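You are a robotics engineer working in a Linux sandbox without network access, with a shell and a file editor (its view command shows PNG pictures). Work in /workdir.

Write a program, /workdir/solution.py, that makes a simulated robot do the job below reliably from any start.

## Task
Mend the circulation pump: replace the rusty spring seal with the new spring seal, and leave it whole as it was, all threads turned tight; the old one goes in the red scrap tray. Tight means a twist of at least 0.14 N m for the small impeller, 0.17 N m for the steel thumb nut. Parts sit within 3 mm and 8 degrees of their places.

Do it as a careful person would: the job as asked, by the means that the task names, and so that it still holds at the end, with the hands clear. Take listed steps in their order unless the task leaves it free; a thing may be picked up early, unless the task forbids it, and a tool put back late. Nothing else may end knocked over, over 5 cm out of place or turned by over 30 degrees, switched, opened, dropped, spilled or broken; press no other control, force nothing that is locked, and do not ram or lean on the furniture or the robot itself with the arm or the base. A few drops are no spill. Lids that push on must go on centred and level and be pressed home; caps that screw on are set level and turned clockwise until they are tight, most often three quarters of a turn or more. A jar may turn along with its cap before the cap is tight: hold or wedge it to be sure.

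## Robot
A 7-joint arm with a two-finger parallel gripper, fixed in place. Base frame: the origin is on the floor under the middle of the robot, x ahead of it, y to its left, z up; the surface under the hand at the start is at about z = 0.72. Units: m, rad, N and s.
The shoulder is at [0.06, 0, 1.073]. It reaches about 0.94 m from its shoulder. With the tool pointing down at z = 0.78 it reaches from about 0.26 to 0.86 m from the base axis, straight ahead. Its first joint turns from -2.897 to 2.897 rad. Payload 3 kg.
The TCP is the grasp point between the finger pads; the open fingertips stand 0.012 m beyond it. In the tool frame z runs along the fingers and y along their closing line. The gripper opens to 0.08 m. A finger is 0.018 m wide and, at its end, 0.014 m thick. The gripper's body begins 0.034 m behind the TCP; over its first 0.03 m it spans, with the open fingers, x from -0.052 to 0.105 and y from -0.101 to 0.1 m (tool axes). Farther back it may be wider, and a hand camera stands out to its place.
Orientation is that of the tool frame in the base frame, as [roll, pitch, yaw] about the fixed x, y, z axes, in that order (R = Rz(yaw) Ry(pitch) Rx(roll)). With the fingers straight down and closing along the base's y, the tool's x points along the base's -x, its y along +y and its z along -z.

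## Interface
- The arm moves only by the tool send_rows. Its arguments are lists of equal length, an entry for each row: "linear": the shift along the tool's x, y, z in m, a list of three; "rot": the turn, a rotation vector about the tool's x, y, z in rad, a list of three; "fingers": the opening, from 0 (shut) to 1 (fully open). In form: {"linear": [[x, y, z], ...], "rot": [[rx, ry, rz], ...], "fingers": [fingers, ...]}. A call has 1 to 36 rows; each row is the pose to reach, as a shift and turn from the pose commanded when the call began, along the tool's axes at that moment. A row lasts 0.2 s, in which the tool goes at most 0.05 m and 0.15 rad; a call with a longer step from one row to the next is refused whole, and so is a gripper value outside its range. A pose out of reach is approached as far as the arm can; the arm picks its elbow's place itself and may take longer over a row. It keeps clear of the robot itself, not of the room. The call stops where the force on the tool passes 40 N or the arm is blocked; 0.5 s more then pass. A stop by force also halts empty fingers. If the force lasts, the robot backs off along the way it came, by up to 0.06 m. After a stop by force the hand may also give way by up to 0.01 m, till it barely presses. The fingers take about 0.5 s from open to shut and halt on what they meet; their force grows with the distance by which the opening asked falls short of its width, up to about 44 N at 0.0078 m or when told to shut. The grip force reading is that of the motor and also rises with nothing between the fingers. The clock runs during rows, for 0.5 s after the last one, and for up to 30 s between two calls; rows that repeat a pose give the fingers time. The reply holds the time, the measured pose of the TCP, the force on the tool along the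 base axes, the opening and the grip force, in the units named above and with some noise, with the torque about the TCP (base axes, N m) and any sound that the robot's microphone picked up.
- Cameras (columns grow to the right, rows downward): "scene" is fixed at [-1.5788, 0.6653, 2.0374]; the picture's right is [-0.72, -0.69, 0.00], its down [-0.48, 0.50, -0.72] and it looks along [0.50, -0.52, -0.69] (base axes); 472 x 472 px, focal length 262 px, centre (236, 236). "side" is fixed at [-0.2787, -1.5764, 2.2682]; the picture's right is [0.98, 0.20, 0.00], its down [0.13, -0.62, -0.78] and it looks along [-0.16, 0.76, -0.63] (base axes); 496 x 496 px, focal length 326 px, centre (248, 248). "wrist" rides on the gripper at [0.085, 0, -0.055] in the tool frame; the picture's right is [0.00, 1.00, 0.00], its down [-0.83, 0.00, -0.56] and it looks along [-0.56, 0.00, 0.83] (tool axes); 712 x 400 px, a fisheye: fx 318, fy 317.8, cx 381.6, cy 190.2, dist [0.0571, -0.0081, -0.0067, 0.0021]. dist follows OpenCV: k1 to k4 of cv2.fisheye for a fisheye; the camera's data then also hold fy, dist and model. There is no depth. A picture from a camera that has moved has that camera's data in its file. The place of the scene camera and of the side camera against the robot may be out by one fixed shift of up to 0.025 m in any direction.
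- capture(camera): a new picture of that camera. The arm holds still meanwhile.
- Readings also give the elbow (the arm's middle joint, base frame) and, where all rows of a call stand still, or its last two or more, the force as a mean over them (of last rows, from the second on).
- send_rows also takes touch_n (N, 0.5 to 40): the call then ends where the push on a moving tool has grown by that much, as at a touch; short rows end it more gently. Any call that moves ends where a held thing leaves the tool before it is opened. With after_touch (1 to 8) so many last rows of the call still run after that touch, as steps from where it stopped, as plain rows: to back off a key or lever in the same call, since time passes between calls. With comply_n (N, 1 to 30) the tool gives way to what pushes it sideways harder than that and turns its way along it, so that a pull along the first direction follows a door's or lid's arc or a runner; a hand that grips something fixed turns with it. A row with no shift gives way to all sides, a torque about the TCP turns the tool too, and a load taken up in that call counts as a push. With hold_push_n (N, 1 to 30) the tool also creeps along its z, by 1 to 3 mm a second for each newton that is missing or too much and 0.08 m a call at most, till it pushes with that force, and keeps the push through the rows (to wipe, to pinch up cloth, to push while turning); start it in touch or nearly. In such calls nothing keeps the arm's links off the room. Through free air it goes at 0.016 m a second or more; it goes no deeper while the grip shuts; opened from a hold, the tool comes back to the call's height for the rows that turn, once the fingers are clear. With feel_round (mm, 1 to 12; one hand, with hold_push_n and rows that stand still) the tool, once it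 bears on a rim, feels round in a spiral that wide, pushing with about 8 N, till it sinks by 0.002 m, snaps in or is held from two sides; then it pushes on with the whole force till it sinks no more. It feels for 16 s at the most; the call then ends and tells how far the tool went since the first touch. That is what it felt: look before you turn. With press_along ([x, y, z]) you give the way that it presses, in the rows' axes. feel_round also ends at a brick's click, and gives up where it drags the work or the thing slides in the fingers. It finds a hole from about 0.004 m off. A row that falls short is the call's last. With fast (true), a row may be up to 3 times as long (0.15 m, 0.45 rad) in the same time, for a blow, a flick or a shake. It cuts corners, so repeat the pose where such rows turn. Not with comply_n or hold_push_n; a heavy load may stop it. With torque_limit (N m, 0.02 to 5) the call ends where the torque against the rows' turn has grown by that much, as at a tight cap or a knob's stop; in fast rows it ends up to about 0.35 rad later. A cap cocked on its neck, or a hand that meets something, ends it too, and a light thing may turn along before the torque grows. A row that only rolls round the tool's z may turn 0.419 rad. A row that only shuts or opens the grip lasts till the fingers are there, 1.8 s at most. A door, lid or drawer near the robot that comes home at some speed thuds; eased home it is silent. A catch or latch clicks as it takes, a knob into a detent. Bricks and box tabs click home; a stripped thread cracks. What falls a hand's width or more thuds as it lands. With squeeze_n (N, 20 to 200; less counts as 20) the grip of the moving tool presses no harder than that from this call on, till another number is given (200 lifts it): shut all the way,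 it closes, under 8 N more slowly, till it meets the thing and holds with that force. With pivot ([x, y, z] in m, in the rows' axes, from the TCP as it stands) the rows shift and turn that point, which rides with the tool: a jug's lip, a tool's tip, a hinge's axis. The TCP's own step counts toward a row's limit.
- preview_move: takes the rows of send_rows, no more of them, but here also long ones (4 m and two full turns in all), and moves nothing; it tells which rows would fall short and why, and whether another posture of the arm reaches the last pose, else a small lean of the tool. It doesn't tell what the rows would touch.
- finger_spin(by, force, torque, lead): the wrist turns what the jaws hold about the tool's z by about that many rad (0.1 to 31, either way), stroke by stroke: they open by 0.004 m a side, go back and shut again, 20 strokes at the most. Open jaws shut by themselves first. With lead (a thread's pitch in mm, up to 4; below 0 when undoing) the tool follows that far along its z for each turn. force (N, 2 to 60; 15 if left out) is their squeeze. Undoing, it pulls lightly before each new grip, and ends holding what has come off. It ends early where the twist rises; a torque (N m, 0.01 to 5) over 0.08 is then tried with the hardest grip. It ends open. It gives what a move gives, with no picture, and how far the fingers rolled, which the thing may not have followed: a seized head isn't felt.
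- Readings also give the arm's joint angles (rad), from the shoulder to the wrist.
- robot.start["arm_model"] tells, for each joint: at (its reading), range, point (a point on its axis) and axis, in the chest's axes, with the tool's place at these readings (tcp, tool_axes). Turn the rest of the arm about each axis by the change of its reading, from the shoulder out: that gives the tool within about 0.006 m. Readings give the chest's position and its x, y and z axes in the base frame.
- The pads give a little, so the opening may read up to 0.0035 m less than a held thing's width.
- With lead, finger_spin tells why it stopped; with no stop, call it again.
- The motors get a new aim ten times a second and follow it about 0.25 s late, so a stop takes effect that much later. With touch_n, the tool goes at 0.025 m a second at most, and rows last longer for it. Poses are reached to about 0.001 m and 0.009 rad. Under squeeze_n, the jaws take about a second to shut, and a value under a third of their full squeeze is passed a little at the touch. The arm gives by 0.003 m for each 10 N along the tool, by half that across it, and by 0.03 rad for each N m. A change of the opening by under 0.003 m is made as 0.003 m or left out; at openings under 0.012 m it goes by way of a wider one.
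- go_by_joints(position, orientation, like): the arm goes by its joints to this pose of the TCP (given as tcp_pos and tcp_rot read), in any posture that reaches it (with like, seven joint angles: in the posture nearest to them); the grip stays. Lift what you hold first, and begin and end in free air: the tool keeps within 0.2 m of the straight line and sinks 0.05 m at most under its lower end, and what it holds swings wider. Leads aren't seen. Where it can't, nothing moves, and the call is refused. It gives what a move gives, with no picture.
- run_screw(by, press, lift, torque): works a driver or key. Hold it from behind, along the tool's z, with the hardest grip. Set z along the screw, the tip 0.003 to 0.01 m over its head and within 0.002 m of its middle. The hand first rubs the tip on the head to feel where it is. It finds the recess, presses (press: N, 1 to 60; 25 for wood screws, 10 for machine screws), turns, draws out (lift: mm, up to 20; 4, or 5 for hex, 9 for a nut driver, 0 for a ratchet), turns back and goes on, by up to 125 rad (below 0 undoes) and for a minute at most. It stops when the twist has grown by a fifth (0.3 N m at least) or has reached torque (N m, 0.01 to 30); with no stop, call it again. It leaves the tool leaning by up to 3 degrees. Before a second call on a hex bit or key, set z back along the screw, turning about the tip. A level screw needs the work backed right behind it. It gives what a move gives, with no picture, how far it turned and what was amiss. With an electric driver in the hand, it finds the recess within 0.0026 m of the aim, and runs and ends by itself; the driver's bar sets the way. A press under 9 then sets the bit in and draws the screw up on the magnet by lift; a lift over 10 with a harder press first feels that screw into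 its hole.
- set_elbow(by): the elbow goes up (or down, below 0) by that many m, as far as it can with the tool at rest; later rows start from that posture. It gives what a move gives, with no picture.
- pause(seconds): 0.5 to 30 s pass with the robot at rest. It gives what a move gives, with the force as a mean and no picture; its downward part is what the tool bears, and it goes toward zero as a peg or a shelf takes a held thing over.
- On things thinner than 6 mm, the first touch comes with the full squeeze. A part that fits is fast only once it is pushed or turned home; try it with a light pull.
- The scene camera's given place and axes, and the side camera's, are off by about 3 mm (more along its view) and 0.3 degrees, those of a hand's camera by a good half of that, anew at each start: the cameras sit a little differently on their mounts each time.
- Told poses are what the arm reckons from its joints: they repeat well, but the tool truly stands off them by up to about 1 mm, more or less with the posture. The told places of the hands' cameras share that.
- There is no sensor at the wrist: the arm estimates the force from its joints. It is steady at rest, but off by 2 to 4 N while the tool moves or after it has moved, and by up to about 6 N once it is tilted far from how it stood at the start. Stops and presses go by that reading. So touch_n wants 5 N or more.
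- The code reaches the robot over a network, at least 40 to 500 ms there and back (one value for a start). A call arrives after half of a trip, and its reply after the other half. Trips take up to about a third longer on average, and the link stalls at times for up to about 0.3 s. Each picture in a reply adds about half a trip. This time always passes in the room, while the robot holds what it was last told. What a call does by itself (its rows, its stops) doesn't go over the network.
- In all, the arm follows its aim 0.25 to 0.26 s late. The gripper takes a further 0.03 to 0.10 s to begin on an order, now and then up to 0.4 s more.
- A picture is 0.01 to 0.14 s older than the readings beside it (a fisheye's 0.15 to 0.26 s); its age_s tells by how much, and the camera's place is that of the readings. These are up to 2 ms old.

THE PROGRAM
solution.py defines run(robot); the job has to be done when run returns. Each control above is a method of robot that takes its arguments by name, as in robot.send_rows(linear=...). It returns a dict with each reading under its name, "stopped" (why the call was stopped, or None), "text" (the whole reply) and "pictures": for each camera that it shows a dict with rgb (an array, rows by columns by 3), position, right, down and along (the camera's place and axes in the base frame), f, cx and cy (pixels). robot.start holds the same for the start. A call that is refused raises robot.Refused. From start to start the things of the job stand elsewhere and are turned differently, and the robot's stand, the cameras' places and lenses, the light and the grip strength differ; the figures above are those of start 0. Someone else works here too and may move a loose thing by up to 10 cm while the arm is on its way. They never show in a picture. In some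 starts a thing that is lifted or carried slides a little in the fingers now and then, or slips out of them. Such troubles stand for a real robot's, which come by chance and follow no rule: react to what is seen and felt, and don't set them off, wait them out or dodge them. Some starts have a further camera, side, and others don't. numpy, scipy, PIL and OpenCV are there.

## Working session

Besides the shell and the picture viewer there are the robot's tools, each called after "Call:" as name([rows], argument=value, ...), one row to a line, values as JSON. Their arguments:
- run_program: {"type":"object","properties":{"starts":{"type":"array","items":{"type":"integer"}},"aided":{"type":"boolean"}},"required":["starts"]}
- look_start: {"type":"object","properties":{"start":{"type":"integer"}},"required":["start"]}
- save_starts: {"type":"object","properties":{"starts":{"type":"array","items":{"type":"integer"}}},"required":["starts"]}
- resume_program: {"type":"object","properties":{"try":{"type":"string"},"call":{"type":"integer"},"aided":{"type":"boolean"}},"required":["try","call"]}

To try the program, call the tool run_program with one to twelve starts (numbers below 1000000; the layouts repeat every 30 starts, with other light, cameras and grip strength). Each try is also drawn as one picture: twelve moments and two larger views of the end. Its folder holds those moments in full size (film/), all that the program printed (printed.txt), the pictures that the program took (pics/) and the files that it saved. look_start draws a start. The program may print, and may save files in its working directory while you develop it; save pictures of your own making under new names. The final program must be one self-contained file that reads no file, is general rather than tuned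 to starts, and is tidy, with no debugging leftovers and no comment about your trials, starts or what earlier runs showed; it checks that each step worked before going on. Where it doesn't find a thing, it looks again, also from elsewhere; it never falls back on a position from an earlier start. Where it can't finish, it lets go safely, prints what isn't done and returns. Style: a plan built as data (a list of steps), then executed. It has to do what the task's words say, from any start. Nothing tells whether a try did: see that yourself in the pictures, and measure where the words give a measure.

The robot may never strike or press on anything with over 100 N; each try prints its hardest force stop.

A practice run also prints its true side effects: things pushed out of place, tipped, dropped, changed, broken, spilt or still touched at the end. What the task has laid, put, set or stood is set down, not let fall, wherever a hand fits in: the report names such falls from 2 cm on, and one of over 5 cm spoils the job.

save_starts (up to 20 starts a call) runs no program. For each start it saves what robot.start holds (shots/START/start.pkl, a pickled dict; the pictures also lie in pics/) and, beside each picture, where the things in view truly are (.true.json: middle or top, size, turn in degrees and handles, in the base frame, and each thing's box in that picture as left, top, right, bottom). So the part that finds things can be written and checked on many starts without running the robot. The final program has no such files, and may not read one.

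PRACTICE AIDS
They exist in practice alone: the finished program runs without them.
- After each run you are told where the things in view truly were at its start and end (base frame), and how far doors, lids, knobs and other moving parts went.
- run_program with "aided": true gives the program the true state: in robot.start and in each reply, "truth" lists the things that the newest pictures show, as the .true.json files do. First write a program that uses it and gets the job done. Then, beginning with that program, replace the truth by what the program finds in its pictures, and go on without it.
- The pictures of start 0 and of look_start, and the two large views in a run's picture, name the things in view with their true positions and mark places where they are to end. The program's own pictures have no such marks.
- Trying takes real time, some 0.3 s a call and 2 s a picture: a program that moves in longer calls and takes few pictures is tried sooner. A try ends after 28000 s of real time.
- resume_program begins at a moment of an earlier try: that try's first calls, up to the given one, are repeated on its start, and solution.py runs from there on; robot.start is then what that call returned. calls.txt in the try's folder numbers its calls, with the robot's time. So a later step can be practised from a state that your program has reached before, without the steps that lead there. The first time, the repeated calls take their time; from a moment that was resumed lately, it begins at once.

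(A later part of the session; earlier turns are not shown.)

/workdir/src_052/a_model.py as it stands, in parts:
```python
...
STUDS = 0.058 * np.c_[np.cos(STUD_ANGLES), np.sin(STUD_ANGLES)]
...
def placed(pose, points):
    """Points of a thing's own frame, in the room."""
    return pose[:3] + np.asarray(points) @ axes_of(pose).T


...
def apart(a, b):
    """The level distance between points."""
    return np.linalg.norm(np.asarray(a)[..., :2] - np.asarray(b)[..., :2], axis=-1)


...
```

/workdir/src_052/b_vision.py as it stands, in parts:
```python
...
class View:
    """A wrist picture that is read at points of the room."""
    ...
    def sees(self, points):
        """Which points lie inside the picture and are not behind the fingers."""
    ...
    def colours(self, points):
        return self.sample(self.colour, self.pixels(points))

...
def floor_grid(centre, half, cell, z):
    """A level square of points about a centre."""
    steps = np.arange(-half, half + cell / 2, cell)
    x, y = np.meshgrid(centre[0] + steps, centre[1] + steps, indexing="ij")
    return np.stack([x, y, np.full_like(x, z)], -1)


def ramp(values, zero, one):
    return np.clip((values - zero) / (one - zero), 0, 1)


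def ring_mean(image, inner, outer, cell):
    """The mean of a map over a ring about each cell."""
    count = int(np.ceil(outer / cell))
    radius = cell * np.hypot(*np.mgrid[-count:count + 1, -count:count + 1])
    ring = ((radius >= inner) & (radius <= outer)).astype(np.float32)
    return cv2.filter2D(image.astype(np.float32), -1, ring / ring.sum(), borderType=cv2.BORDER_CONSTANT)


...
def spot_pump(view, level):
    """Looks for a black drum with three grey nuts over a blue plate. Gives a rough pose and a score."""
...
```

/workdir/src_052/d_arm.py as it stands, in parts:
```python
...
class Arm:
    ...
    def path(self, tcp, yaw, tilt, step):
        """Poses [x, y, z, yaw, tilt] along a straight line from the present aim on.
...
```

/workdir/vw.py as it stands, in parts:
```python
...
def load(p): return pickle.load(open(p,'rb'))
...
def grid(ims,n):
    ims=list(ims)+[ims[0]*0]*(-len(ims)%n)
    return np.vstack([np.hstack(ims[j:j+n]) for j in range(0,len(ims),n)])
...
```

Call:
run_program(starts=[140,141,142,143,144,145,146,147,148,149,150,151])

```text
start 140: the program ran to its end; ended at 1136 s after 541 calls; force stops 0; side effects: none; picture: runs/052_start140/film.png
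truly, at the start (base frame, m): new spring seal middle [0.366, 0.478, 0.728], turned 20.0 degrees; small pump housing middle [0.623, 0.312, 0.828], turned -45.0 degrees; steel thumb nut middle [0.667, 0.356, 0.847], turned -45.0 degrees; steel thumb nut middle [0.569, 0.325, 0.847], turned -45.0 degrees; steel thumb nut middle [0.636, 0.257, 0.847], turned -45.0 degrees; red scrap tray top [0.545, 0.458, 0.724], turned 62.0 degrees
truly, at the end (base frame, m): wear ring middle [0.626, 0.315, 0.832], turned 139.0 degrees; small pump housing middle [0.624, 0.312, 0.828], turned -45.0 degrees; small impeller middle [0.626, 0.315, 0.823], turned -82.0 degrees; steel thumb nut middle [0.667, 0.356, 0.847], turned 130.0 degrees; steel thumb nut middle [0.569, 0.325, 0.847], turned -121.0 degrees; steel thumb nut middle [0.636, 0.257, 0.847], turned 111.0 degrees; rusty spring seal middle [0.545, 0.458, 0.732], turned -76.0 degrees; red scrap tray top [0.545, 0.458, 0.724], turned 62.0 degrees; red scrap tray middle [0.545, 0.458, 0.735], turned 62.0 degrees; pump leaflet middle [0.63, 0.674, 0.853], turned -44.0 degrees
The pump is mended, and the rusty seal is in the scrap tray.

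start 141: the program ran to its end; ended at 1106 s after 554 calls; force stops 0; side effects: none; picture: runs/052_start141/film.png
truly, at the start (base frame, m): new spring seal middle [0.517, 0.46, 0.728], turned 151.0 degrees; small pump housing middle [0.588, 0.277, 0.828], turned -45.0 degrees; steel thumb nut middle [0.631, 0.32, 0.847], turned -45.0 degrees; steel thumb nut middle [0.533, 0.289, 0.847], turned -45.0 degrees; red scrap tray top [0.268, 0.51, 0.724], turned 105.0 degrees; red scrap tray middle [0.268, 0.51, 0.735], turned 105.0 degrees; pump leaflet middle [0.665, 0.602, 0.853], turned -45.0 degrees
truly, at the end (base frame, m): wear ring middle [0.59, 0.279, 0.832], turned 140.0 degrees; small pump housing middle [0.588, 0.277, 0.828], turned -45.0 degrees; small impeller middle [0.59, 0.279, 0.823], turned -3.0 degrees; steel thumb nut middle [0.631, 0.32, 0.847], turned 30.0 degrees; steel thumb nut middle [0.533, 0.289, 0.847], turned -53.0 degrees; steel thumb nut middle [0.601, 0.222, 0.847], turned 153.0 degrees; rusty spring seal middle [0.267, 0.509, 0.732], turned 76.0 degrees; red scrap tray top [0.268, 0.51, 0.724], turned 105.0 degrees; pump leaflet middle [0.665, 0.602, 0.853], turned -45.0 degrees
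The pump is mended, and the rusty seal is in the scrap tray.

start 142: the program ran to its end; ended at 1305 s after 561 calls; force stops 0; side effects: none; picture: runs/052_start142/film.png
truly, at the start (base frame, m): new spring seal middle [0.43, 0.404, 0.728], turned 98.0 degrees; small pump housing middle [0.588, 0.277, 0.828], turned -45.0 degrees; steel thumb nut middle [0.631, 0.32, 0.847], turned -45.0 degrees; steel thumb nut middle [0.533, 0.289, 0.847], turned -45.0 degrees; steel thumb nut middle [0.601, 0.222, 0.847], turned -45.0 degrees; red scrap tray top [0.384, 0.566, 0.724], turned -51.0 degrees; red scrap tray middle [0.384, 0.566, 0.735], turned -51.0 degrees
truly, at the end (base frame, m): wear ring middle [0.59, 0.28, 0.832], turned 179.0 degrees; small pump housing middle [0.588, 0.277, 0.828], turned -45.0 degrees; small impeller middle [0.59, 0.279, 0.823], turned -8.0 degrees; steel thumb nut middle [0.631, 0.32, 0.847], turned -77.0 degrees; steel thumb nut middle [0.533, 0.289, 0.847], turned -134.0 degrees; steel thumb nut middle [0.601, 0.222, 0.847], turned 160.0 degrees; rusty spring seal middle [0.385, 0.568, 0.732], turned -45.0 degrees; red scrap tray top [0.384, 0.567, 0.724], turned -51.0 degrees; pump leaflet middle [0.682, 0.524, 0.853], turned -42.0 degrees; red scrap tray middle [0.384, 0.567, 0.735], turned -51.0 degrees
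The pump is mended, and the rusty seal is in the scrap tray.

start 143: the program ran to its end; ended at 1101 s after 543 calls; force stops 0; side effects: none; picture: runs/052_start143/film.png
truly, at the start (base frame, m): new spring seal middle [0.193, 0.602, 0.728], turned -154.0 degrees; small pump housing middle [0.517, 0.418, 0.828], turned -45.0 degrees; steel thumb nut middle [0.561, 0.462, 0.847], turned -45.0 degrees; steel thumb nut middle [0.463, 0.431, 0.847], turned -45.0 degrees; steel thumb nut middle [0.53, 0.363, 0.847], turned -45.0 degrees; red scrap tray top [0.329, 0.636, 0.724], turned -105.0 degrees; red scrap tray middle [0.329, 0.636, 0.735], turned -105.0 degrees
truly, at the end (base frame, m): wear ring middle [0.519, 0.421, 0.832], turned -120.0 degrees; small pump housing middle [0.517, 0.419, 0.828], turned -45.0 degrees; small impeller middle [0.52, 0.421, 0.823], turned 13.0 degrees; steel thumb nut middle [0.561, 0.462, 0.847], turned 127.0 degrees; steel thumb nut middle [0.463, 0.431, 0.847], turned -44.0 degrees; steel thumb nut middle [0.53, 0.363, 0.847], turned 128.0 degrees; rusty spring seal middle [0.329, 0.636, 0.732], turned -105.0 degrees; red scrap tray top [0.329, 0.636, 0.724], turned -105.0 degrees; red scrap tray middle [0.329, 0.636, 0.735], turned -105.0 degrees; pump leaflet middle [0.499, 0.818, 0.853], turned -43.0 degrees
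The pump is mended, and the rusty seal is in the scrap tray.

start 144: the program ran to its end; ended at 1171 s after 531 calls; force stops 0; side effects: none; picture: runs/052_start144/film.png
truly, at the start (base frame, m): new spring seal middle [0.407, 0.409, 0.728], turned 59.0 degrees; small pump housing middle [0.588, 0.277, 0.828], turned -45.0 degrees; steel thumb nut middle [0.631, 0.32, 0.847], turned -45.0 degrees; steel thumb nut middle [0.533, 0.289, 0.847], turned -45.0 degrees; steel thumb nut middle [0.601, 0.222, 0.847], turned -45.0 degrees; red scrap tray top [0.477, 0.482, 0.724], turned -44.0 degrees
truly, at the end (base frame, m): new spring seal middle [0.59, 0.279, 0.799], turned 58.0 degrees; wear ring middle [0.591, 0.279, 0.832], turned -43.0 degrees; small pump housing middle [0.589, 0.277, 0.828], turned -45.0 degrees; small impeller middle [0.59, 0.279, 0.823], turned 4.0 degrees; steel thumb nut middle [0.631, 0.32, 0.847], turned 141.0 degrees; steel thumb nut middle [0.533, 0.289, 0.847], turned -83.0 degrees; steel thumb nut middle [0.601, 0.222, 0.847], turned 114.0 degrees; rusty spring seal middle [0.48, 0.481, 0.732], turned -45.0 degrees; red scrap tray top [0.477, 0.482, 0.724], turned -44.0 degrees; red scrap tray middle [0.477, 0.482, 0.735], turned -44.0 degrees; pump leaflet middle [0.629, 0.597, 0.853], turned -47.0 degrees
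The pump is mended, and the rusty seal is in the scrap tray.

start 145: the program ran to its end; ended at 1139 s after 562 calls; force stops 0; side effects: none; picture: runs/052_start145/film.png
truly, at the start (base frame, m): new spring seal middle [0.387, 0.509, 0.728], turned -124.0 degrees; small pump housing middle [0.553, 0.453, 0.828], turned -45.0 degrees; steel thumb nut middle [0.596, 0.497, 0.847], turned -45.0 degrees; steel thumb nut middle [0.498, 0.466, 0.847], turned -45.0 degrees; steel thumb nut middle [0.565, 0.399, 0.847], turned -45.0 degrees; red scrap tray top [0.417, 0.665, 0.724], turned -78.0 degrees
truly, at the end (base frame, m): wear ring middle [0.555, 0.456, 0.832], turned 130.0 degrees; small pump housing middle [0.553, 0.454, 0.828], turned -45.0 degrees; small impeller middle [0.555, 0.456, 0.823], turned 22.0 degrees; steel thumb nut middle [0.596, 0.497, 0.847], turned 142.0 degrees; steel thumb nut middle [0.498, 0.466, 0.847], turned 98.0 degrees; steel thumb nut middle [0.565, 0.399, 0.847], turned 133.0 degrees; rusty spring seal middle [0.419, 0.665, 0.732], turned -45.0 degrees; red scrap tray top [0.417, 0.665, 0.724], turned -78.0 degrees; pump leaflet middle [0.642, 0.735, 0.853], turned -48.0 degrees; red scrap tray middle [0.417, 0.665, 0.735], turned -78.0 degrees
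The pump is mended, and the rusty seal is in the scrap tray.

start 146: the program ran to its end; ended at 1287 s after 565 calls; force stops 1, the hardest at 40 N; side effects: none; picture: runs/052_start146/film.png
truly, at the start (base frame, m): small pump housing middle [0.588, 0.206, 0.828], turned -45.0 degrees; steel thumb nut middle [0.631, 0.25, 0.847], turned -45.0 degrees; steel thumb nut middle [0.533, 0.219, 0.847], turned -45.0 degrees; steel thumb nut middle [0.601, 0.151, 0.847], turned -45.0 degrees; red scrap tray top [0.382, 0.474, 0.724], turned -106.0 degrees
truly, at the end (base frame, m): wear ring middle [0.59, 0.209, 0.832], turned 146.0 degrees; small pump housing middle [0.588, 0.207, 0.828], turned -45.0 degrees; small impeller middle [0.59, 0.209, 0.823], turned -17.0 degrees; steel thumb nut middle [0.631, 0.25, 0.847], turned 102.0 degrees; steel thumb nut middle [0.533, 0.219, 0.847], turned -66.0 degrees; steel thumb nut middle [0.601, 0.151, 0.847], turned 122.0 degrees; rusty spring seal middle [0.382, 0.475, 0.732], turned 105.0 degrees; red scrap tray top [0.382, 0.474, 0.724], turned -106.0 degrees; pump leaflet middle [0.589, 0.569, 0.853], turned -42.0 degrees; red scrap tray middle [0.382, 0.474, 0.735], turned -106.0 degrees
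take off housing: stopped in row 1: the force on the tool passed its limit at 40 N (the readings are from after the stop); the commanded pose is now the measured one
The pump is mended, and the rusty seal is in the scrap tray.

start 147: the program ran to its end; ended at 1691 s after 716 calls; force stops 0; side effects: none; picture: runs/052_start147/film.png
truly, at the start (base frame, m): new spring seal middle [0.373, 0.549, 0.728], turned 97.0 degrees; small pump housing middle [0.659, 0.348, 0.828], turned -45.0 degrees; steel thumb nut middle [0.702, 0.391, 0.847], turned -45.0 degrees; steel thumb nut middle [0.604, 0.36, 0.847], turned -45.0 degrees; steel thumb nut middle [0.671, 0.293, 0.847], turned -45.0 degrees; red scrap tray top [0.503, 0.499, 0.724], turned -112.0 degrees; red scrap tray middle [0.503, 0.499, 0.735], turned -112.0 degrees
truly, at the end (base frame, m): wear ring middle [0.661, 0.35, 0.832], turned -108.0 degrees; small pump housing middle [0.659, 0.348, 0.828], turned -45.0 degrees; small impeller middle [0.661, 0.35, 0.823], turned -15.0 degrees; steel thumb nut middle [0.702, 0.391, 0.847], turned 105.0 degrees; steel thumb nut middle [0.604, 0.36, 0.847], turned -93.0 degrees; steel thumb nut middle [0.671, 0.293, 0.847], turned 153.0 degrees; rusty spring seal middle [0.493, 0.509, 0.732], turned -60.0 degrees; red scrap tray top [0.493, 0.51, 0.724], turned -100.0 degrees; red scrap tray middle [0.493, 0.51, 0.735], turned -100.0 degrees; pump leaflet middle [0.737, 0.642, 0.853], turned -39.0 degrees
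park rear nut: the part has left the fingers
put on left nut: the part has left the fingers
put on left nut: the part has left the fingers
put on rear nut: the part has left the fingers
The pump is mended, and the rusty seal is in the scrap tray.

start 148: the program ran to its end; ended at 1199 s after 525 calls; force stops 0; side effects: none; picture: runs/052_start148/film.png
truly, at the start (base frame, m): new spring seal middle [0.335, 0.514, 0.728], turned -156.0 degrees; small pump housing middle [0.482, 0.312, 0.828], turned -45.0 degrees; steel thumb nut middle [0.525, 0.356, 0.847], turned -45.0 degrees; steel thumb nut middle [0.427, 0.325, 0.847], turned -45.0 degrees; steel thumb nut middle [0.494, 0.258, 0.847], turned -45.0 degrees; red scrap tray top [0.177, 0.541, 0.724], turned 147.0 degrees; pump leaflet middle [0.467, 0.615, 0.853], turned -42.0 degrees; red scrap tray middle [0.177, 0.541, 0.735], turned 147.0 degrees
truly, at the end (base frame, m): wear ring middle [0.484, 0.314, 0.832], turned 127.0 degrees; small pump housing middle [0.482, 0.313, 0.828], turned -45.0 degrees; small impeller middle [0.484, 0.315, 0.823], turned 8.0 degrees; steel thumb nut middle [0.525, 0.356, 0.847], turned 118.0 degrees; steel thumb nut middle [0.427, 0.325, 0.847], turned 98.0 degrees; steel thumb nut middle [0.494, 0.258, 0.847], turned -143.0 degrees; rusty spring seal middle [0.178, 0.541, 0.732], turned -45.0 degrees; red scrap tray top [0.178, 0.542, 0.724], turned 147.0 degrees; pump leaflet middle [0.467, 0.615, 0.853], turned -42.0 degrees
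The pump is mended, and the rusty seal is in the scrap tray.

start 149: the program ran to its end; ended at 1238 s after 605 calls; force stops 0; side effects: none; picture: runs/052_start149/film.png
truly, at the start (base frame, m): new spring seal middle [0.487, 0.293, 0.728], turned -153.0 degrees; small pump housing middle [0.623, 0.241, 0.828], turned -45.0 degrees; steel thumb nut middle [0.667, 0.285, 0.847], turned -45.0 degrees; steel thumb nut middle [0.569, 0.254, 0.847], turned -45.0 degrees; steel thumb nut middle [0.636, 0.187, 0.847], turned -45.0 degrees; red scrap tray top [0.477, 0.511, 0.724], turned 10.0 degrees
truly, at the end (base frame, m): wear ring middle [0.626, 0.244, 0.832], turned 147.0 degrees; small pump housing middle [0.624, 0.242, 0.828], turned -45.0 degrees; small impeller middle [0.626, 0.244, 0.823], turned -11.0 degrees; steel thumb nut middle [0.667, 0.285, 0.847], turned 24.0 degrees; steel thumb nut middle [0.569, 0.254, 0.847], turned 105.0 degrees; steel thumb nut middle [0.636, 0.187, 0.847], turned 129.0 degrees; rusty spring seal middle [0.477, 0.511, 0.732], turned -15.0 degrees; red scrap tray top [0.477, 0.511, 0.724], turned 10.0 degrees; pump leaflet middle [0.666, 0.59, 0.853], turned -45.0 degrees; red scrap tray middle [0.477, 0.511, 0.735], turned 10.0 degrees
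park rear nut: the part has left the fingers
put on left nut: the part has left the fingers
The pump is mended, and the rusty seal is in the scrap tray.

start 150: the program ran to its end; ended at 1191 s after 569 calls; force stops 0; side effects: none; picture: runs/052_start150/film.png
truly, at the start (base frame, m): new spring seal middle [0.347, 0.446, 0.728], turned 7.0 degrees; small pump housing middle [0.553, 0.241, 0.828], turned -45.0 degrees; steel thumb nut middle [0.596, 0.285, 0.847], turned -45.0 degrees; steel thumb nut middle [0.498, 0.254, 0.847], turned -45.0 degrees; steel thumb nut middle [0.565, 0.187, 0.847], turned -45.0 degrees; red scrap tray top [0.265, 0.503, 0.724], turned 46.0 degrees; red scrap tray middle [0.265, 0.503, 0.735], turned 46.0 degrees; pump leaflet middle [0.63, 0.465, 0.853], turned -49.0 degrees
truly, at the end (base frame, m): wear ring middle [0.555, 0.244, 0.832], turned 106.0 degrees; small pump housing middle [0.553, 0.242, 0.828], turned -45.0 degrees; small impeller middle [0.555, 0.244, 0.823], turned -13.0 degrees; steel thumb nut middle [0.596, 0.285, 0.847], turned -29.0 degrees; steel thumb nut middle [0.498, 0.254, 0.847], turned 134.0 degrees; steel thumb nut middle [0.565, 0.187, 0.847], turned -26.0 degrees; rusty spring seal middle [0.265, 0.503, 0.732], turned 15.0 degrees; red scrap tray top [0.265, 0.503, 0.724], turned 46.0 degrees; pump leaflet middle [0.63, 0.465, 0.853], turned -49.0 degrees
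truly, parts that move: top tool chest drawer slides from 0 (shut) to 375 (open) mm: 0 at the start, 0 to 0 on the way, 0 at the end; second tool chest drawer slides from 0 (shut) to 375 (open) mm: 0 at the start, 0 to 0 on the way, 0 at the end
survey: the pump is not to be seen
survey: the pump is not to be seen
The pump is mended, and the rusty seal is in the scrap tray.

start 151: the program ran to its end; ended at 728 s after 334 calls; force stops 0; side effects: none; picture: runs/052_start151/film.png
truly, at the start (base frame, m): new spring seal middle [0.299, 0.527, 0.728], turned 41.0 degrees; small pump housing middle [0.517, 0.418, 0.828], turned -45.0 degrees; steel thumb nut middle [0.561, 0.462, 0.847], turned -45.0 degrees; steel thumb nut middle [0.463, 0.431, 0.847], turned -45.0 degrees; steel thumb nut middle [0.53, 0.363, 0.847], turned -45.0 degrees; red scrap tray top [0.205, 0.721, 0.724], turned -45.0 degrees
truly, at the end (base frame, m): new spring seal middle [0.52, 0.421, 0.799], turned 42.0 degrees; wear ring middle [0.352, 0.533, 0.731], turned 178.0 degrees; small pump housing middle [0.461, 0.554, 0.76], turned -45.0 degrees; small impeller middle [0.35, 0.578, 0.741], turned -105.0 degrees; steel thumb nut middle [0.362, 0.557, 0.726], turned 125.0 degrees; steel thumb nut middle [0.379, 0.488, 0.726], turned 110.0 degrees; steel thumb nut middle [0.573, 0.293, 0.726], turned 43.0 degrees; rusty spring seal middle [0.205, 0.722, 0.732], turned 30.0 degrees; red scrap tray top [0.205, 0.722, 0.724], turned -45.0 degrees; pump leaflet middle [0.617, 0.67, 0.853], turned -44.0 degrees
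park wear ring: the part has left the fingers
put on impeller: the part has left the fingers
put on impeller: a part is not to be seen on the table
put on impeller: a part is not to be seen on the table
put on impeller: a part is not to be seen on the table
put on impeller: a part is not to be seen on the table
put on impeller: a part is not to be seen on the table
Not done: put on impeller; tighten impeller; put on wear ring; put on housing; put on left nut; put on right nut; put on rear nut; tighten left nut; tighten right nut; tighten rear nut; scrap rusty seal; withdraw
```

View /workdir/runs/052_start151/film.png

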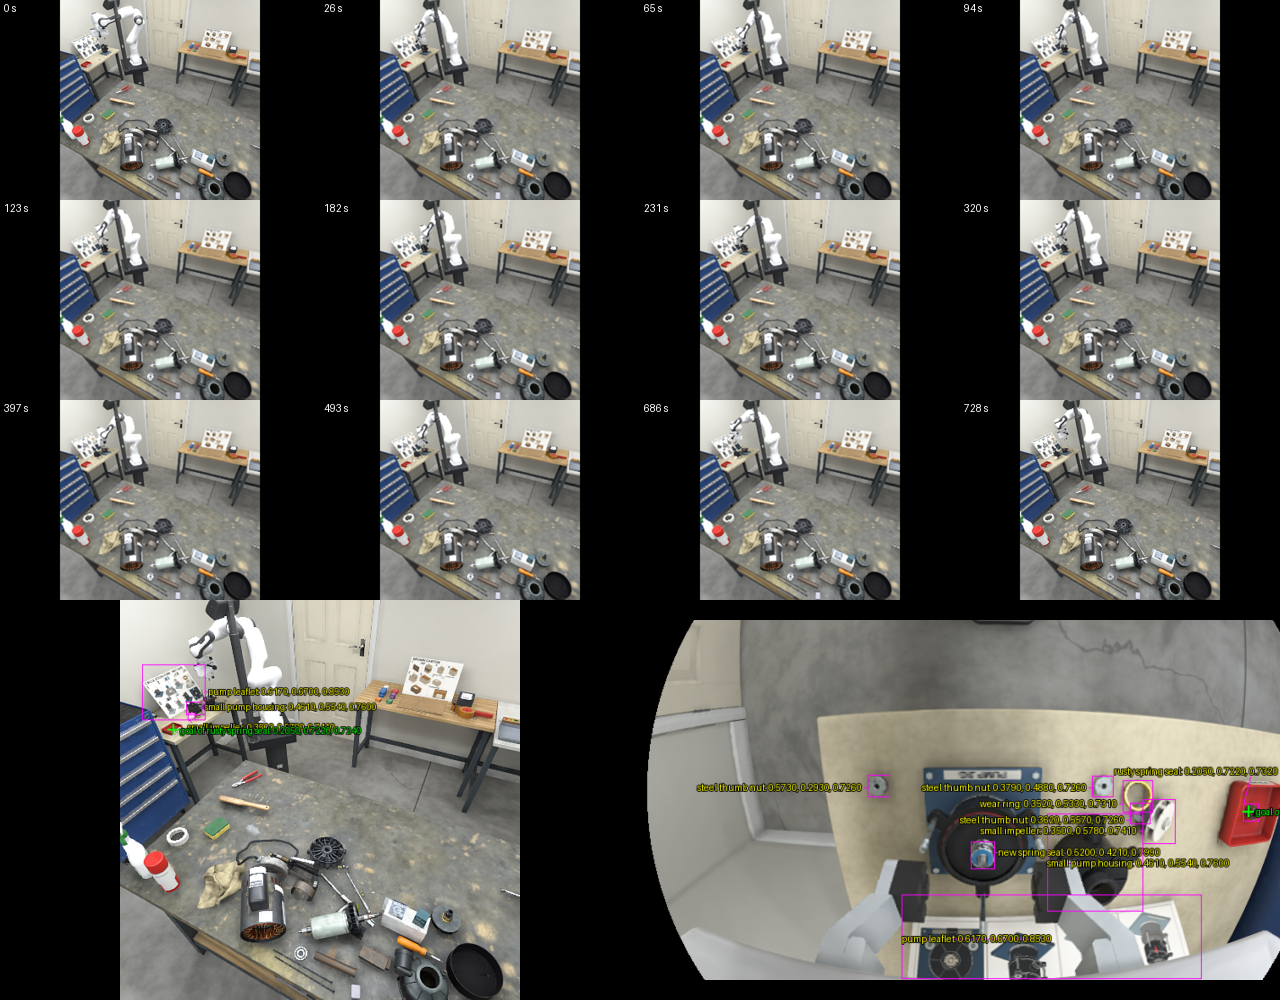

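```bash
cd /workdir; ls runs/052_start151 runs/052_start151/pics | tr '\n' ' ' | cut -c1-3000; echo; ls runs/052_start150/pics | head -80 | tr '\n' ' '; cat vw.py; sed -n 255,300p runs/052_start151/calls.txt | tr '\n' ';'
```

```text
runs/052_start151: calls.txt film film.png pics printed.txt solution.py  runs/052_start151/pics: 000_scene.json 000_scene.png 000_side.json 000_side.png 000_wrist.json 000_wrist.png 001_wrist.json 001_wrist.png 003_wrist.json 003_wrist.png 006_wrist.json 006_wrist.png 008_wrist.json 008_wrist.png 011_wrist.json 011_wrist.png 013_wrist.json 013_wrist.png 063_wrist.json 063_wrist.png 070_wrist.json 070_wrist.png 112_wrist.json 112_wrist.png 119_wrist.json 119_wrist.png 159_wrist.json 159_wrist.png 166_wrist.json 166_wrist.png 179_wrist.json 179_wrist.png 186_wrist.json 186_wrist.png 200_wrist.json 200_wrist.png 227_wrist.json 227_wrist.png 233_wrist.json 233_wrist.png 246_wrist.json 246_wrist.png 252_wrist.json 252_wrist.png 256_wrist.json 256_wrist.png 259_wrist.json 259_wrist.png 264_wrist.json 264_wrist.png 268_wrist.json 268_wrist.png 287_wrist.json 287_wrist.png 292_wrist.json 292_wrist.png 296_wrist.json 296_wrist.png 299_wrist.json 299_wrist.png 301_wrist.json 301_wrist.png 303_wrist.json 303_wrist.png 307_wrist.json 307_wrist.png 309_wrist.json 309_wrist.png 311_wrist.json 311_wrist.png 313_wrist.json 313_wrist.png 315_wrist.json 315_wrist.png 318_wrist.json 318_wrist.png 320_wrist.json 320_wrist.png 322_wrist.json 322_wrist.png 324_wrist.json 324_wrist.png 326_wrist.json 326_wrist.png 328_wrist.json 328_wrist.png 330_wrist.json 330_wrist.png 333_wrist.json 333_wrist.png 335_wrist.json 335_wrist.png 337_wrist.json 337_wrist.png 339_wrist.json 339_wrist.png 341_wrist.json 341_wrist.png 343_wrist.json 343_wrist.png 345_wrist.json 345_wrist.png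 347_wrist.json 347_wrist.png 350_wrist.json 350_wrist.png 352_wrist.json 352_wrist.png 354_wrist.json 354_wrist.png 356_wrist.json 356_wrist.png 358_wrist.json 358_wrist.png 360_wrist.json 360_wrist.png 362_wrist.json 362_wrist.png 365_wrist.json 365_wrist.png 367_wrist.json 367_wrist.png 369_wrist.json 369_wrist.png 371_wrist.json 371_wrist.png 373_wrist.json 373_wrist.png 375_wrist.json 375_wrist.png 377_wrist.json 377_wrist.png 379_wrist.json 379_wrist.png 382_wrist.json 382_wrist.png 

000_scene.json 000_scene.png 000_side.json 000_side.png 000_wrist.json 000_wrist.png 001_wrist.json 001_wrist.png 003_wrist.json 003_wrist.png 006_wrist.json 006_wrist.png 008_wrist.json 008_wrist.png 011_wrist.json 011_wrist.png 013_wrist.json 013_wrist.png 016_wrist.json 016_wrist.png 018_wrist.json 018_wrist.png 021_wrist.json 021_wrist.png 023_wrist.json 023_wrist.png 026_wrist.json 026_wrist.png 028_wrist.json 028_wrist.png 029_wrist.json 029_wrist.png 032_wrist.json 032_wrist.png 034_wrist.json 034_wrist.png 037_wrist.json 037_wrist.png 039_wrist.json 039_wrist.png 042_wrist.json 042_wrist.png 044_wrist.json 044_wrist.png 047_wrist.json 047_wrist.png 049_wrist.json 049_wrist.png 052_wrist.json 052_wrist.png 054_wrist.json 054_wrist.png 057_wrist.json 057_wrist.png 058_wrist.json 058_wrist.png 060_wrist.json 060_wrist.png 063_wrist.json 063_wrist.png 065_wrist.json 065_wrist.png 068_wrist.json 068_wrist.png 070_wrist.json 070_wrist.png 073_wrist.json 073_wrist.png 075_wrist.json 075_wrist.png 078_wrist.json 078_wrist.png 080_wrist.json 080_wrist.png 083_wrist.json 083_wrist.png 085_wrist.json 085_wrist.png 124_wrist.json 124_wrist.png import numpy as np, cv2, pickle
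def load(p): return pickle.load(open(p,'rb'))
def project(pic,P):
    P=np.asarray(P,float); d=P-np.asarray(pic['position'])
    x=d@np.asarray(pic['right']); y=d@np.asarray(pic['down']); z=d@np.asarray(pic['along'])
    r=np.hypot(x,y)+1e-12; th=np.arctan2(r,z); k=pic['dist']; t2=th*th
    td=th*(1+t2*(k[0]+t2*(k[1]+t2*(k[2]+t2*k[3]))))
    return np.stack([pic['cx']+pic['f']*td*x/r, pic['cy']+pic['fy']*td*y/r],-1)
def plane(pic,o,u,v,w,h,res,interp=cv2.INTER_CUBIC):
    "picture resampled on a plane: o centre, u right, v down"
    a=(np.arange(int(w/res))+.5)*res-w/2; b=(np.arange(int(h/res))+.5)*res-h/2
    P=np.asarray(o)+a[None,:,None]*np.asarray(u)+b[:,None,None]*np.asarray(v)
    q=project(pic,P).astype(np.float32)
    return cv2.remap(np.ascontiguousarray(pic['rgb'][:,:,::-1]),q[...,0],q[...,1],interp)
def gamma(im,g=0.6): return (255*(im/255.)**g).astype(np.uint8)
def grid(ims,n):
    ims=list(ims)+[ims[0]*0]*(-len(ims)%n)
    return np.vstack([np.hstack(ims[j:j+n]) for j in range(0,len(ims),n)])
def overlay(pic,circles,centre,half=100,scale=3,g=0.6,flip=True):
    "circles: (x,y,z,r,colour); crop about the 3-d point centre"
    c=project(pic,centre); x0,y0=int(c[0])-half,int(c[1])-half
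    im=cv2.copyMakeBorder(np.ascontiguousarray(pic['rgb'][:,:,::-1]),400,400,400,400,0)[y0+400:y0+400+2*half,x0+400:x0+400+2*half]
    im=gamma(cv2.resize(im,None,fx=scale,fy=scale,interpolation=cv2.INTER_CUBIC),g)
    for x,y,z,r,col in circles:
        t=np.linspace(0,2*np.pi,48,endpoint=False)
        q=project(pic,np.c_[x+r*np.cos(t),y+r*np.sin(t),z+0*t])
        for u,v in (q-[x0,y0]+.5)*scale-.5: cv2.circle(im,(int(round(u*8)),int(round(v*8))),8,col,-1,cv2.LINE_AA,3)
    return im[::-1,::-1].copy() if flip else im
def pump_truth(truth):
    h = [t for t in truth if 'housing' in t['name']][0]
    y = np.radians(h['yaw'] + 90); u = np.array([np.cos(y), np.sin(y), 0]); v = np.array([-u[1], u[0], 0])
    C = np.array([*h['centre'][:2], 0]) + u*0.0035
    return C, y, u, v
def crop(pic,y0=0,y1=300,x0=180,x1=480,s=2,g=.7):
    return gamma(cv2.resize(pic['rgb'][::-1,::-1,::-1][y0:y1,x0:x1],None,fx=s,fy=s,interpolation=cv2.INTER_CUBIC),g)
255 538.9 s send_rows;256 539.1 s capture;257 542.7 s send_rows;258 542.9 s capture;259 545.8 s send_rows;260 546.0 s capture;261 550.9 s send_rows;262 552.0 s send_rows;263 552.3 s capture;264 556.5 s send_rows;265 556.7 s capture;266 563.9 s send_rows;267 564.1 s capture;268 570.5 s send_rows;269 570.6 s capture;270 576.5 s send_rows;271 576.7 s capture;272 581.6 s send_rows;273 581.8 s capture;274 584.7 s send_rows;275 585.0 s capture;276 589.0 s send_rows;277 589.2 s capture;278 593.5 s send_rows;279 593.8 s capture;280 598.6 s send_rows;281 598.8 s capture;282 605.5 s send_rows;283 605.7 s capture;284 609.9 s send_rows;285 610.1 s capture;286 613.3 s send_rows;287 613.5 s capture;288 617.4 s send_rows;289 617.6 s capture;290 621.8 s send_rows;291 622.0 s capture;292 626.8 s send_rows;293 627.0 s capture;294 633.5 s send_rows;295 633.7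 s capture;296 638.0 s send_rows;297 638.2 s capture;298 641.3 s send_rows;299 641.5 s capture;300 645.3 s send_rows;
```

```bash
cd /workdir; cat runs/052_start151/pics/299_wrist.json | cut -c1-900; python3 - <<'EOF'
import cv2, vw, numpy as np
r='runs/052_start151/pics/'
ims=[]
for n in (233,287,292,296,299,303,307,313,315):
    im=cv2.imread(r+f'{n:03d}_wrist.png')[::-1,::-1].copy(); cv2.putText(im,str(n),(10,30),0,1,(255,0,255),2); ims.append(cv2.resize(im,None,fx=.8,fy=.8))
cv2.imwrite('v/a.png',vw.grid(ims,3))
r='runs/052_start150/pics/'
ims=[]
for n in (1,3,6,8,11,13,16,18,21,70,73,75,78,80,83):
    im=cv2.imread(r+f'{n:03d}_wrist.png')[::-1,::-1].copy(); cv2.putText(im,str(n),(10,30),0,1,(255,0,255),2); ims.append(cv2.resize(im,None,fx=.7,fy=.7))
cv2.imwrite('v/b.png',vw.grid(ims,3))
EOF
```

```text
{"position": [0.2672, 0.5823, 0.8677], "right": [0.0539, 0.9986, -0.0012], "down": [0.8261, -0.044, 0.5618], "along": [0.5609, -0.0313, -0.8273], "f": 318.0, "cx": 381.6, "cy": 190.2, "fy": 317.8, "dist": [0.0571, -0.0081, -0.0067, 0.0021], "model": "fisheye", "age_s": 0.199}
```

View /workdir/v/a.png

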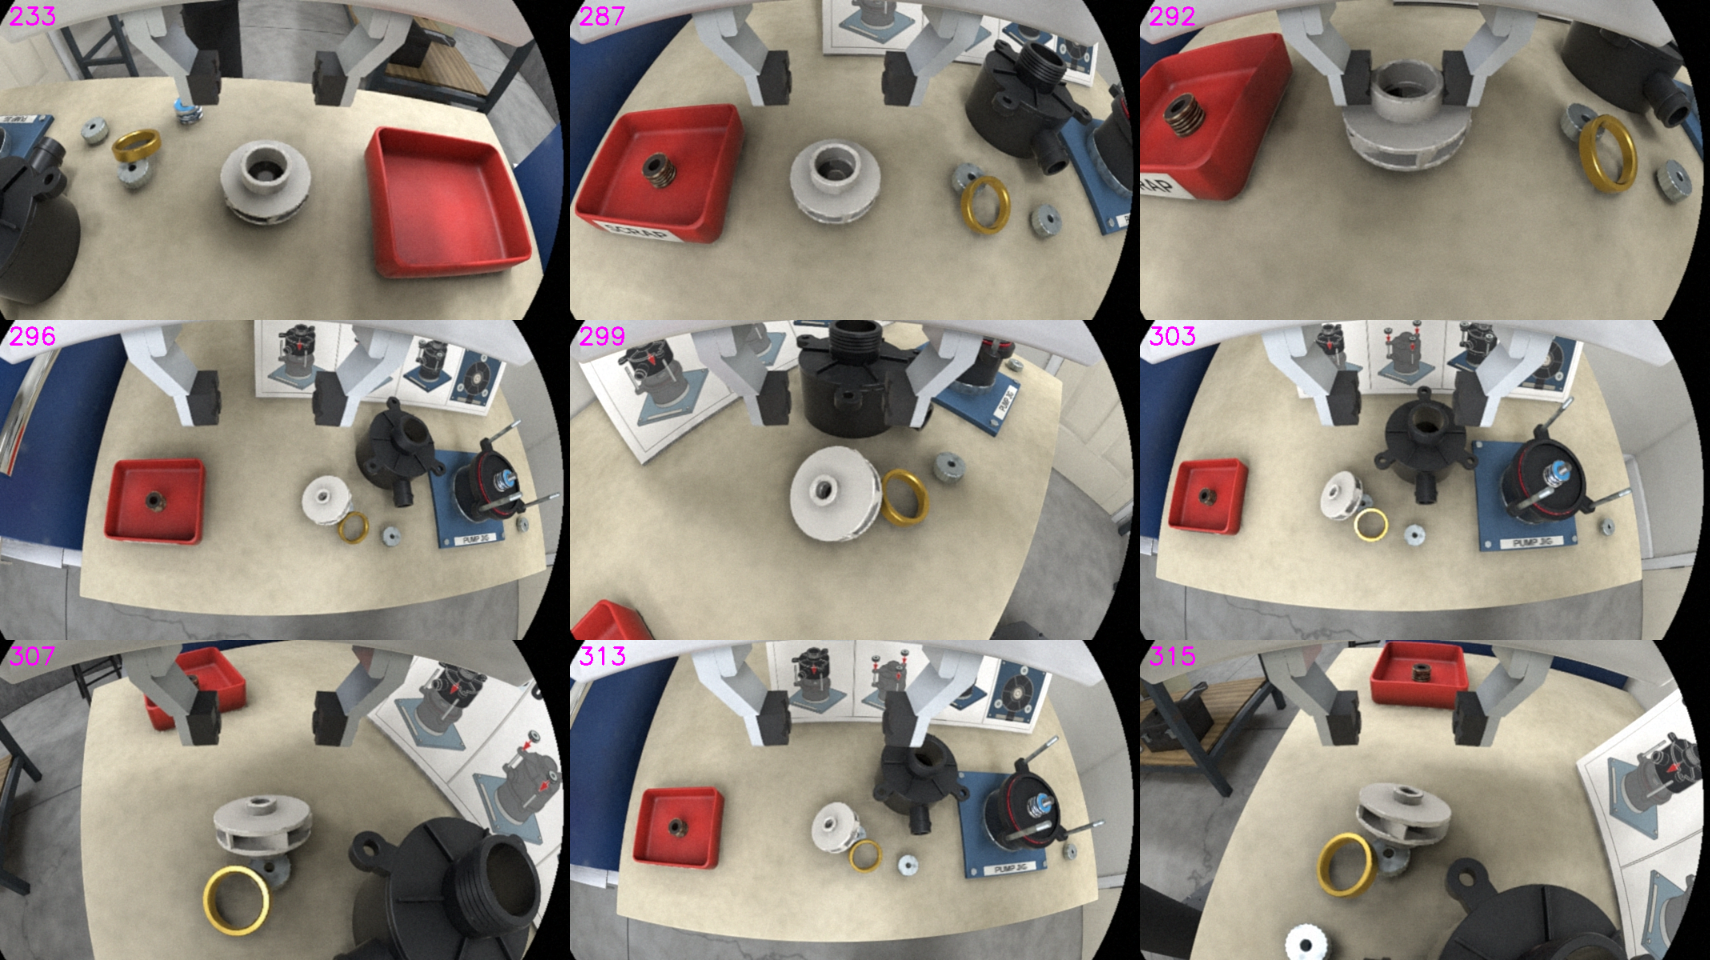

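View /workdir/v/b.png

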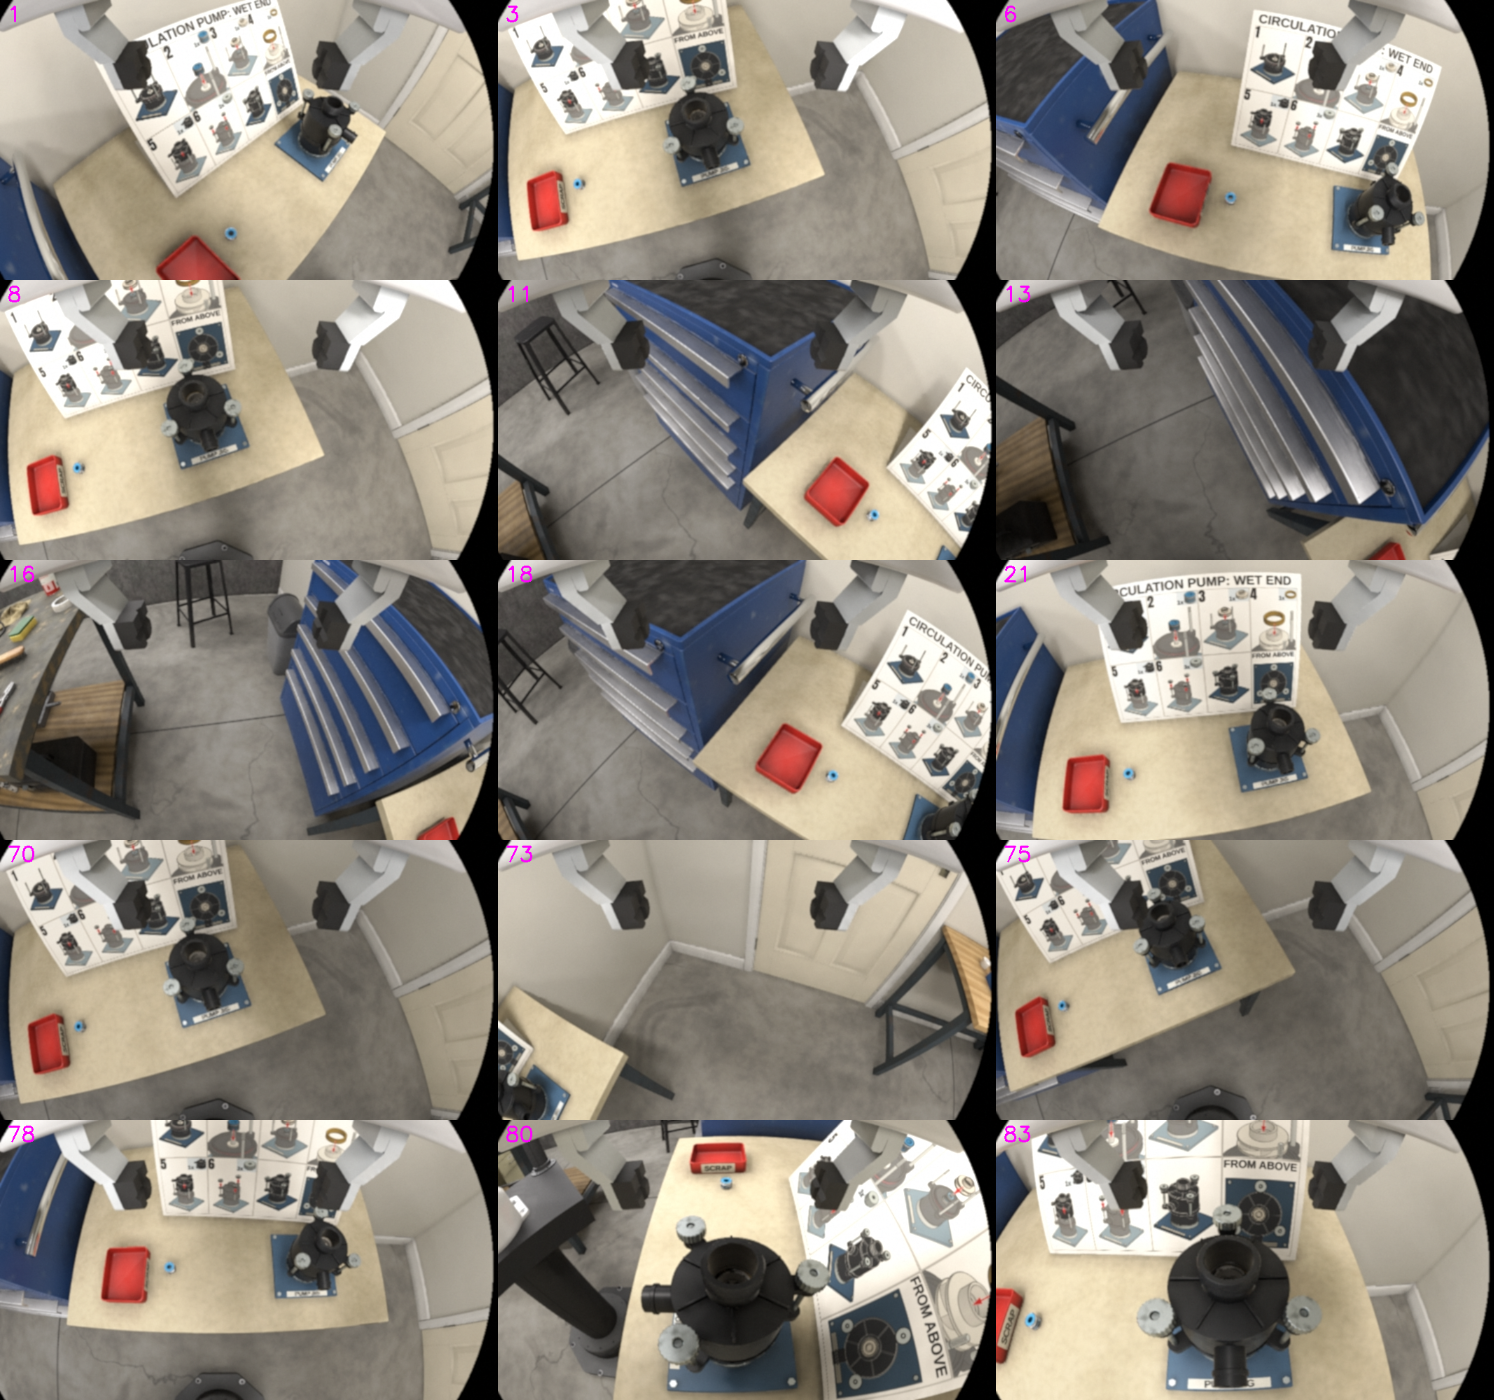

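```bash
cd /workdir; cat >> t_common.py <<'EOF'

import json
def jv(path, width=0.08, mount=np.zeros(6)):
    "a view from a saved picture and its camera file"
    pic=json.load(open(path.replace('.png','.json'))); pic['rgb']=cv2.imread(path)[:,:,::-1]
    T=np.array([pic[k] for k in('right','down','along')],float)
    C=np.array([[0,1,0],[-0.83,0,-0.56],[-0.56,0,0.83]]); C/=np.linalg.norm(C,axis=1,keepdims=True)
    axes=T.T@C; tcp=np.array(pic['position'])-axes@[0.085,0,-0.055]
    v=View(pic,tcp,axes,width,np.array(mount)); v.truth=None; return v
EOF
cat > t45.py <<'EOF'
from t_common import *
def parts(view,level,at):
    cell=0.003; usual = np.median(view.colour[40:-80, 150:-100].reshape(-1, 3), axis=0)
    def layer(height):
        points = floor_grid(view.tcp, 0.66, cell, level + height)
        light, red, blue = np.moveaxis(view.colours(points) - usual, -1, 0)
        return points, light, red, blue, view.sees(points)
    P, light, red, blue, seen = layer(0.007); ij=np.unravel_index(np.argmin(apart(P,at)),light.shape)
    plate = ring_mean(seen * ramp(blue, 0.2, 0.45), 0.04, 0.09, cell)
    _, light, red, blue, seen = layer(0.122); R=apart(P,at); ring=(R>0.018)&(R<0.04)
    black = np.where(seen, ramp(light, -0.6, -1.0) * ramp(blue, 0.55, 0.35), 0.5); lb=np.median(light[ring])
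    a,b=ring_mean(black, 0.018, 0.04, cell)[ij], 1 - ring_mean(black * seen, 0.075, 0.1, cell)[ij]
    points, light, red, blue, seen = layer(0.134)
    tops=placed(np.array([*at,0,np.pi/4]),np.c_[STUDS,[0]*3])
    grey = np.where(seen, ramp(light, -0.8, -0.4) * ramp(blue, -0.04, 0.06) * ramp(blue, 0.5, 0.35), 0.3)
    n=[(round(float(grey[apart(P,t)<0.01].mean()),2),round(float(grey[(apart(P,t)>0.016)&(apart(P,t)<0.022)].mean()),2),round(float(np.median(blue[apart(P,t)<0.01])),2),round(float(np.median(light[apart(P,t)<0.01])),2)) for t in tops]
    return f"usual {usual.round(2)} plate {plate[ij]:.2f} drum {a:.2f} ({lb:.2f}) out {b:.2f} nuts {n}"
for n in (1,3,6,8,21,70,75,78):
    v=jv(f'runs/052_start150/pics/{n:03d}_wrist.png'); p,s=spot_pump(v,0.72)
    print(n,np.round(p,3),round(s,2),parts(v,0.72,[0.5555,0.244]))
for r in sorted(glob.glob('runs/052_start14*')+glob.glob('runs/03[56]_start*')):
    fs=sorted(glob.glob(r+'/pics/*_wrist.png'))[1:3]
    print(r[5:],[round(spot_pump(jv(f),0.72)[1],2) for f in fs],end='; ')
EOF
python3 t45.py
```

```text
1 [0.548 0.245 0.72  0.803] 0.66 usual [ 5.16  0.05 -0.1 ] plate 0.25 drum 0.93 (-1.11) out 0.86 nuts [(0.91, 0.14, 0.07, -0.02), (0.9, 0.57, 0.06, 0.05), (0.58, 0.25, 0.02, 0.05)]
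3 [ 0.182  0.763  0.72  -2.793] 0.07 usual [ 5.11  0.05 -0.1 ] plate 0.09 drum 0.92 (-1.02) out 0.91 nuts [(0.96, 0.1, 0.06, 0.11), (0.87, 0.09, 0.06, 0.07), (0.94, 0.39, 0.05, 0.16)]
6 [0.553 0.241 0.72  0.733] 0.67 usual [ 5.13  0.04 -0.09] plate 0.22 drum 0.91 (-1.04) out 0.86 nuts [(0.99, 0.04, 0.07, 0.05), (0.7, 0.07, 0.05, 0.05), (0.93, 0.45, 0.05, 0.08)]
8 [ 0.17   0.69   0.72  -3.142] 0.06 usual [ 5.11  0.05 -0.1 ] plate 0.09 drum 0.94 (-1.03) out 0.92 nuts [(0.97, 0.08, 0.06, 0.12), (0.87, 0.08, 0.05, 0.06), (0.9, 0.38, 0.05, 0.14)]
21 [0.551 0.244 0.72  0.768] 0.76 usual [ 5.21  0.04 -0.1 ] plate 0.17 drum 1.00 (-1.29) out 0.85 nuts [(0.91, 0.06, 0.05, -0.15), (0.78, 0.01, 0.05, -0.12), (0.9, 0.2, 0.05, -0.09)]
70 [ 0.188  0.765  0.72  -2.967] 0.07 usual [ 4.83  0.05 -0.1 ] plate 0.10 drum 0.67 (-0.88) out 0.96 nuts [(1.0, 0.21, 0.08, 0.48), (0.87, 0.11, 0.05, 0.1), (0.98, 0.56, 0.06, 0.24)]
75 [0.553 0.244 0.72  0.768] 0.43 usual [ 4.77  0.05 -0.1 ] plate 0.15 drum 0.57 (-0.81) out 0.94 nuts [(0.99, 0.1, 0.07, 0.45), (0.91, 0.05, 0.06, 0.31), (0.97, 0.48, 0.06, 0.34)]
78 [0.549 0.243 0.72  0.803] 0.71 usual [ 5.1   0.05 -0.13] plate 0.21 drum 0.96 (-1.06) out 0.95 nuts [(1.0, 0.05, 0.1, 0.05), (0.92, 0.04, 0.09, 0.03), (0.38, 0.42, 0.09, -0.03)]
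035_start116 [0.69, 0.5]; 035_start117 [0.51, 0.52]; 035_start118 [0.67, 0.46]; 035_start119 [0.32, 0.6]; 035_start120 [0.3, 0.68]; 035_start121 [0.44, 0.55]; 035_start122 [0.31, 0.56]; 035_start123 [0.72, 0.6]; 035_start124 [0.36, 0.61]; 035_start125 [0.68, 0.54]; 035_start126 [0.74, 0.53]; 035_start127 [0.69, 0.49]; 036_start128 [0.37, 0.52]; 036_start129 [0.74, 0.63]; 036_start130 [0.72, 0.59]; 036_start131 [0.54, 0.59]; 036_start132 [0.72, 0.57]; 036_start133 [0.71, 0.54]; 036_start134 [0.0, 0.5]; 036_start135 [0.61, 0.48]; 036_start136 [0.38, 0.66]; 036_start137 [0.56, 0.54]; 036_start138 [0.43, 0.54]; 036_start139 [0.8, 0.49]; 052_start140 [0.59, 0.53]; 052_start141 [0.44, 0.49]; 052_start142 [0.75, 0.44]; 052_start143 [0.45, 0.56]; 052_start144 [0.56, 0.47]; 052_start145 [0.68, 0.51]; 052_start146 [0.49, 0.53]; 052_start147 [0.66, 0.54]; 052_start148 [0.73, 0.48]; 052_start149 [0.44, 0.52]; 
```

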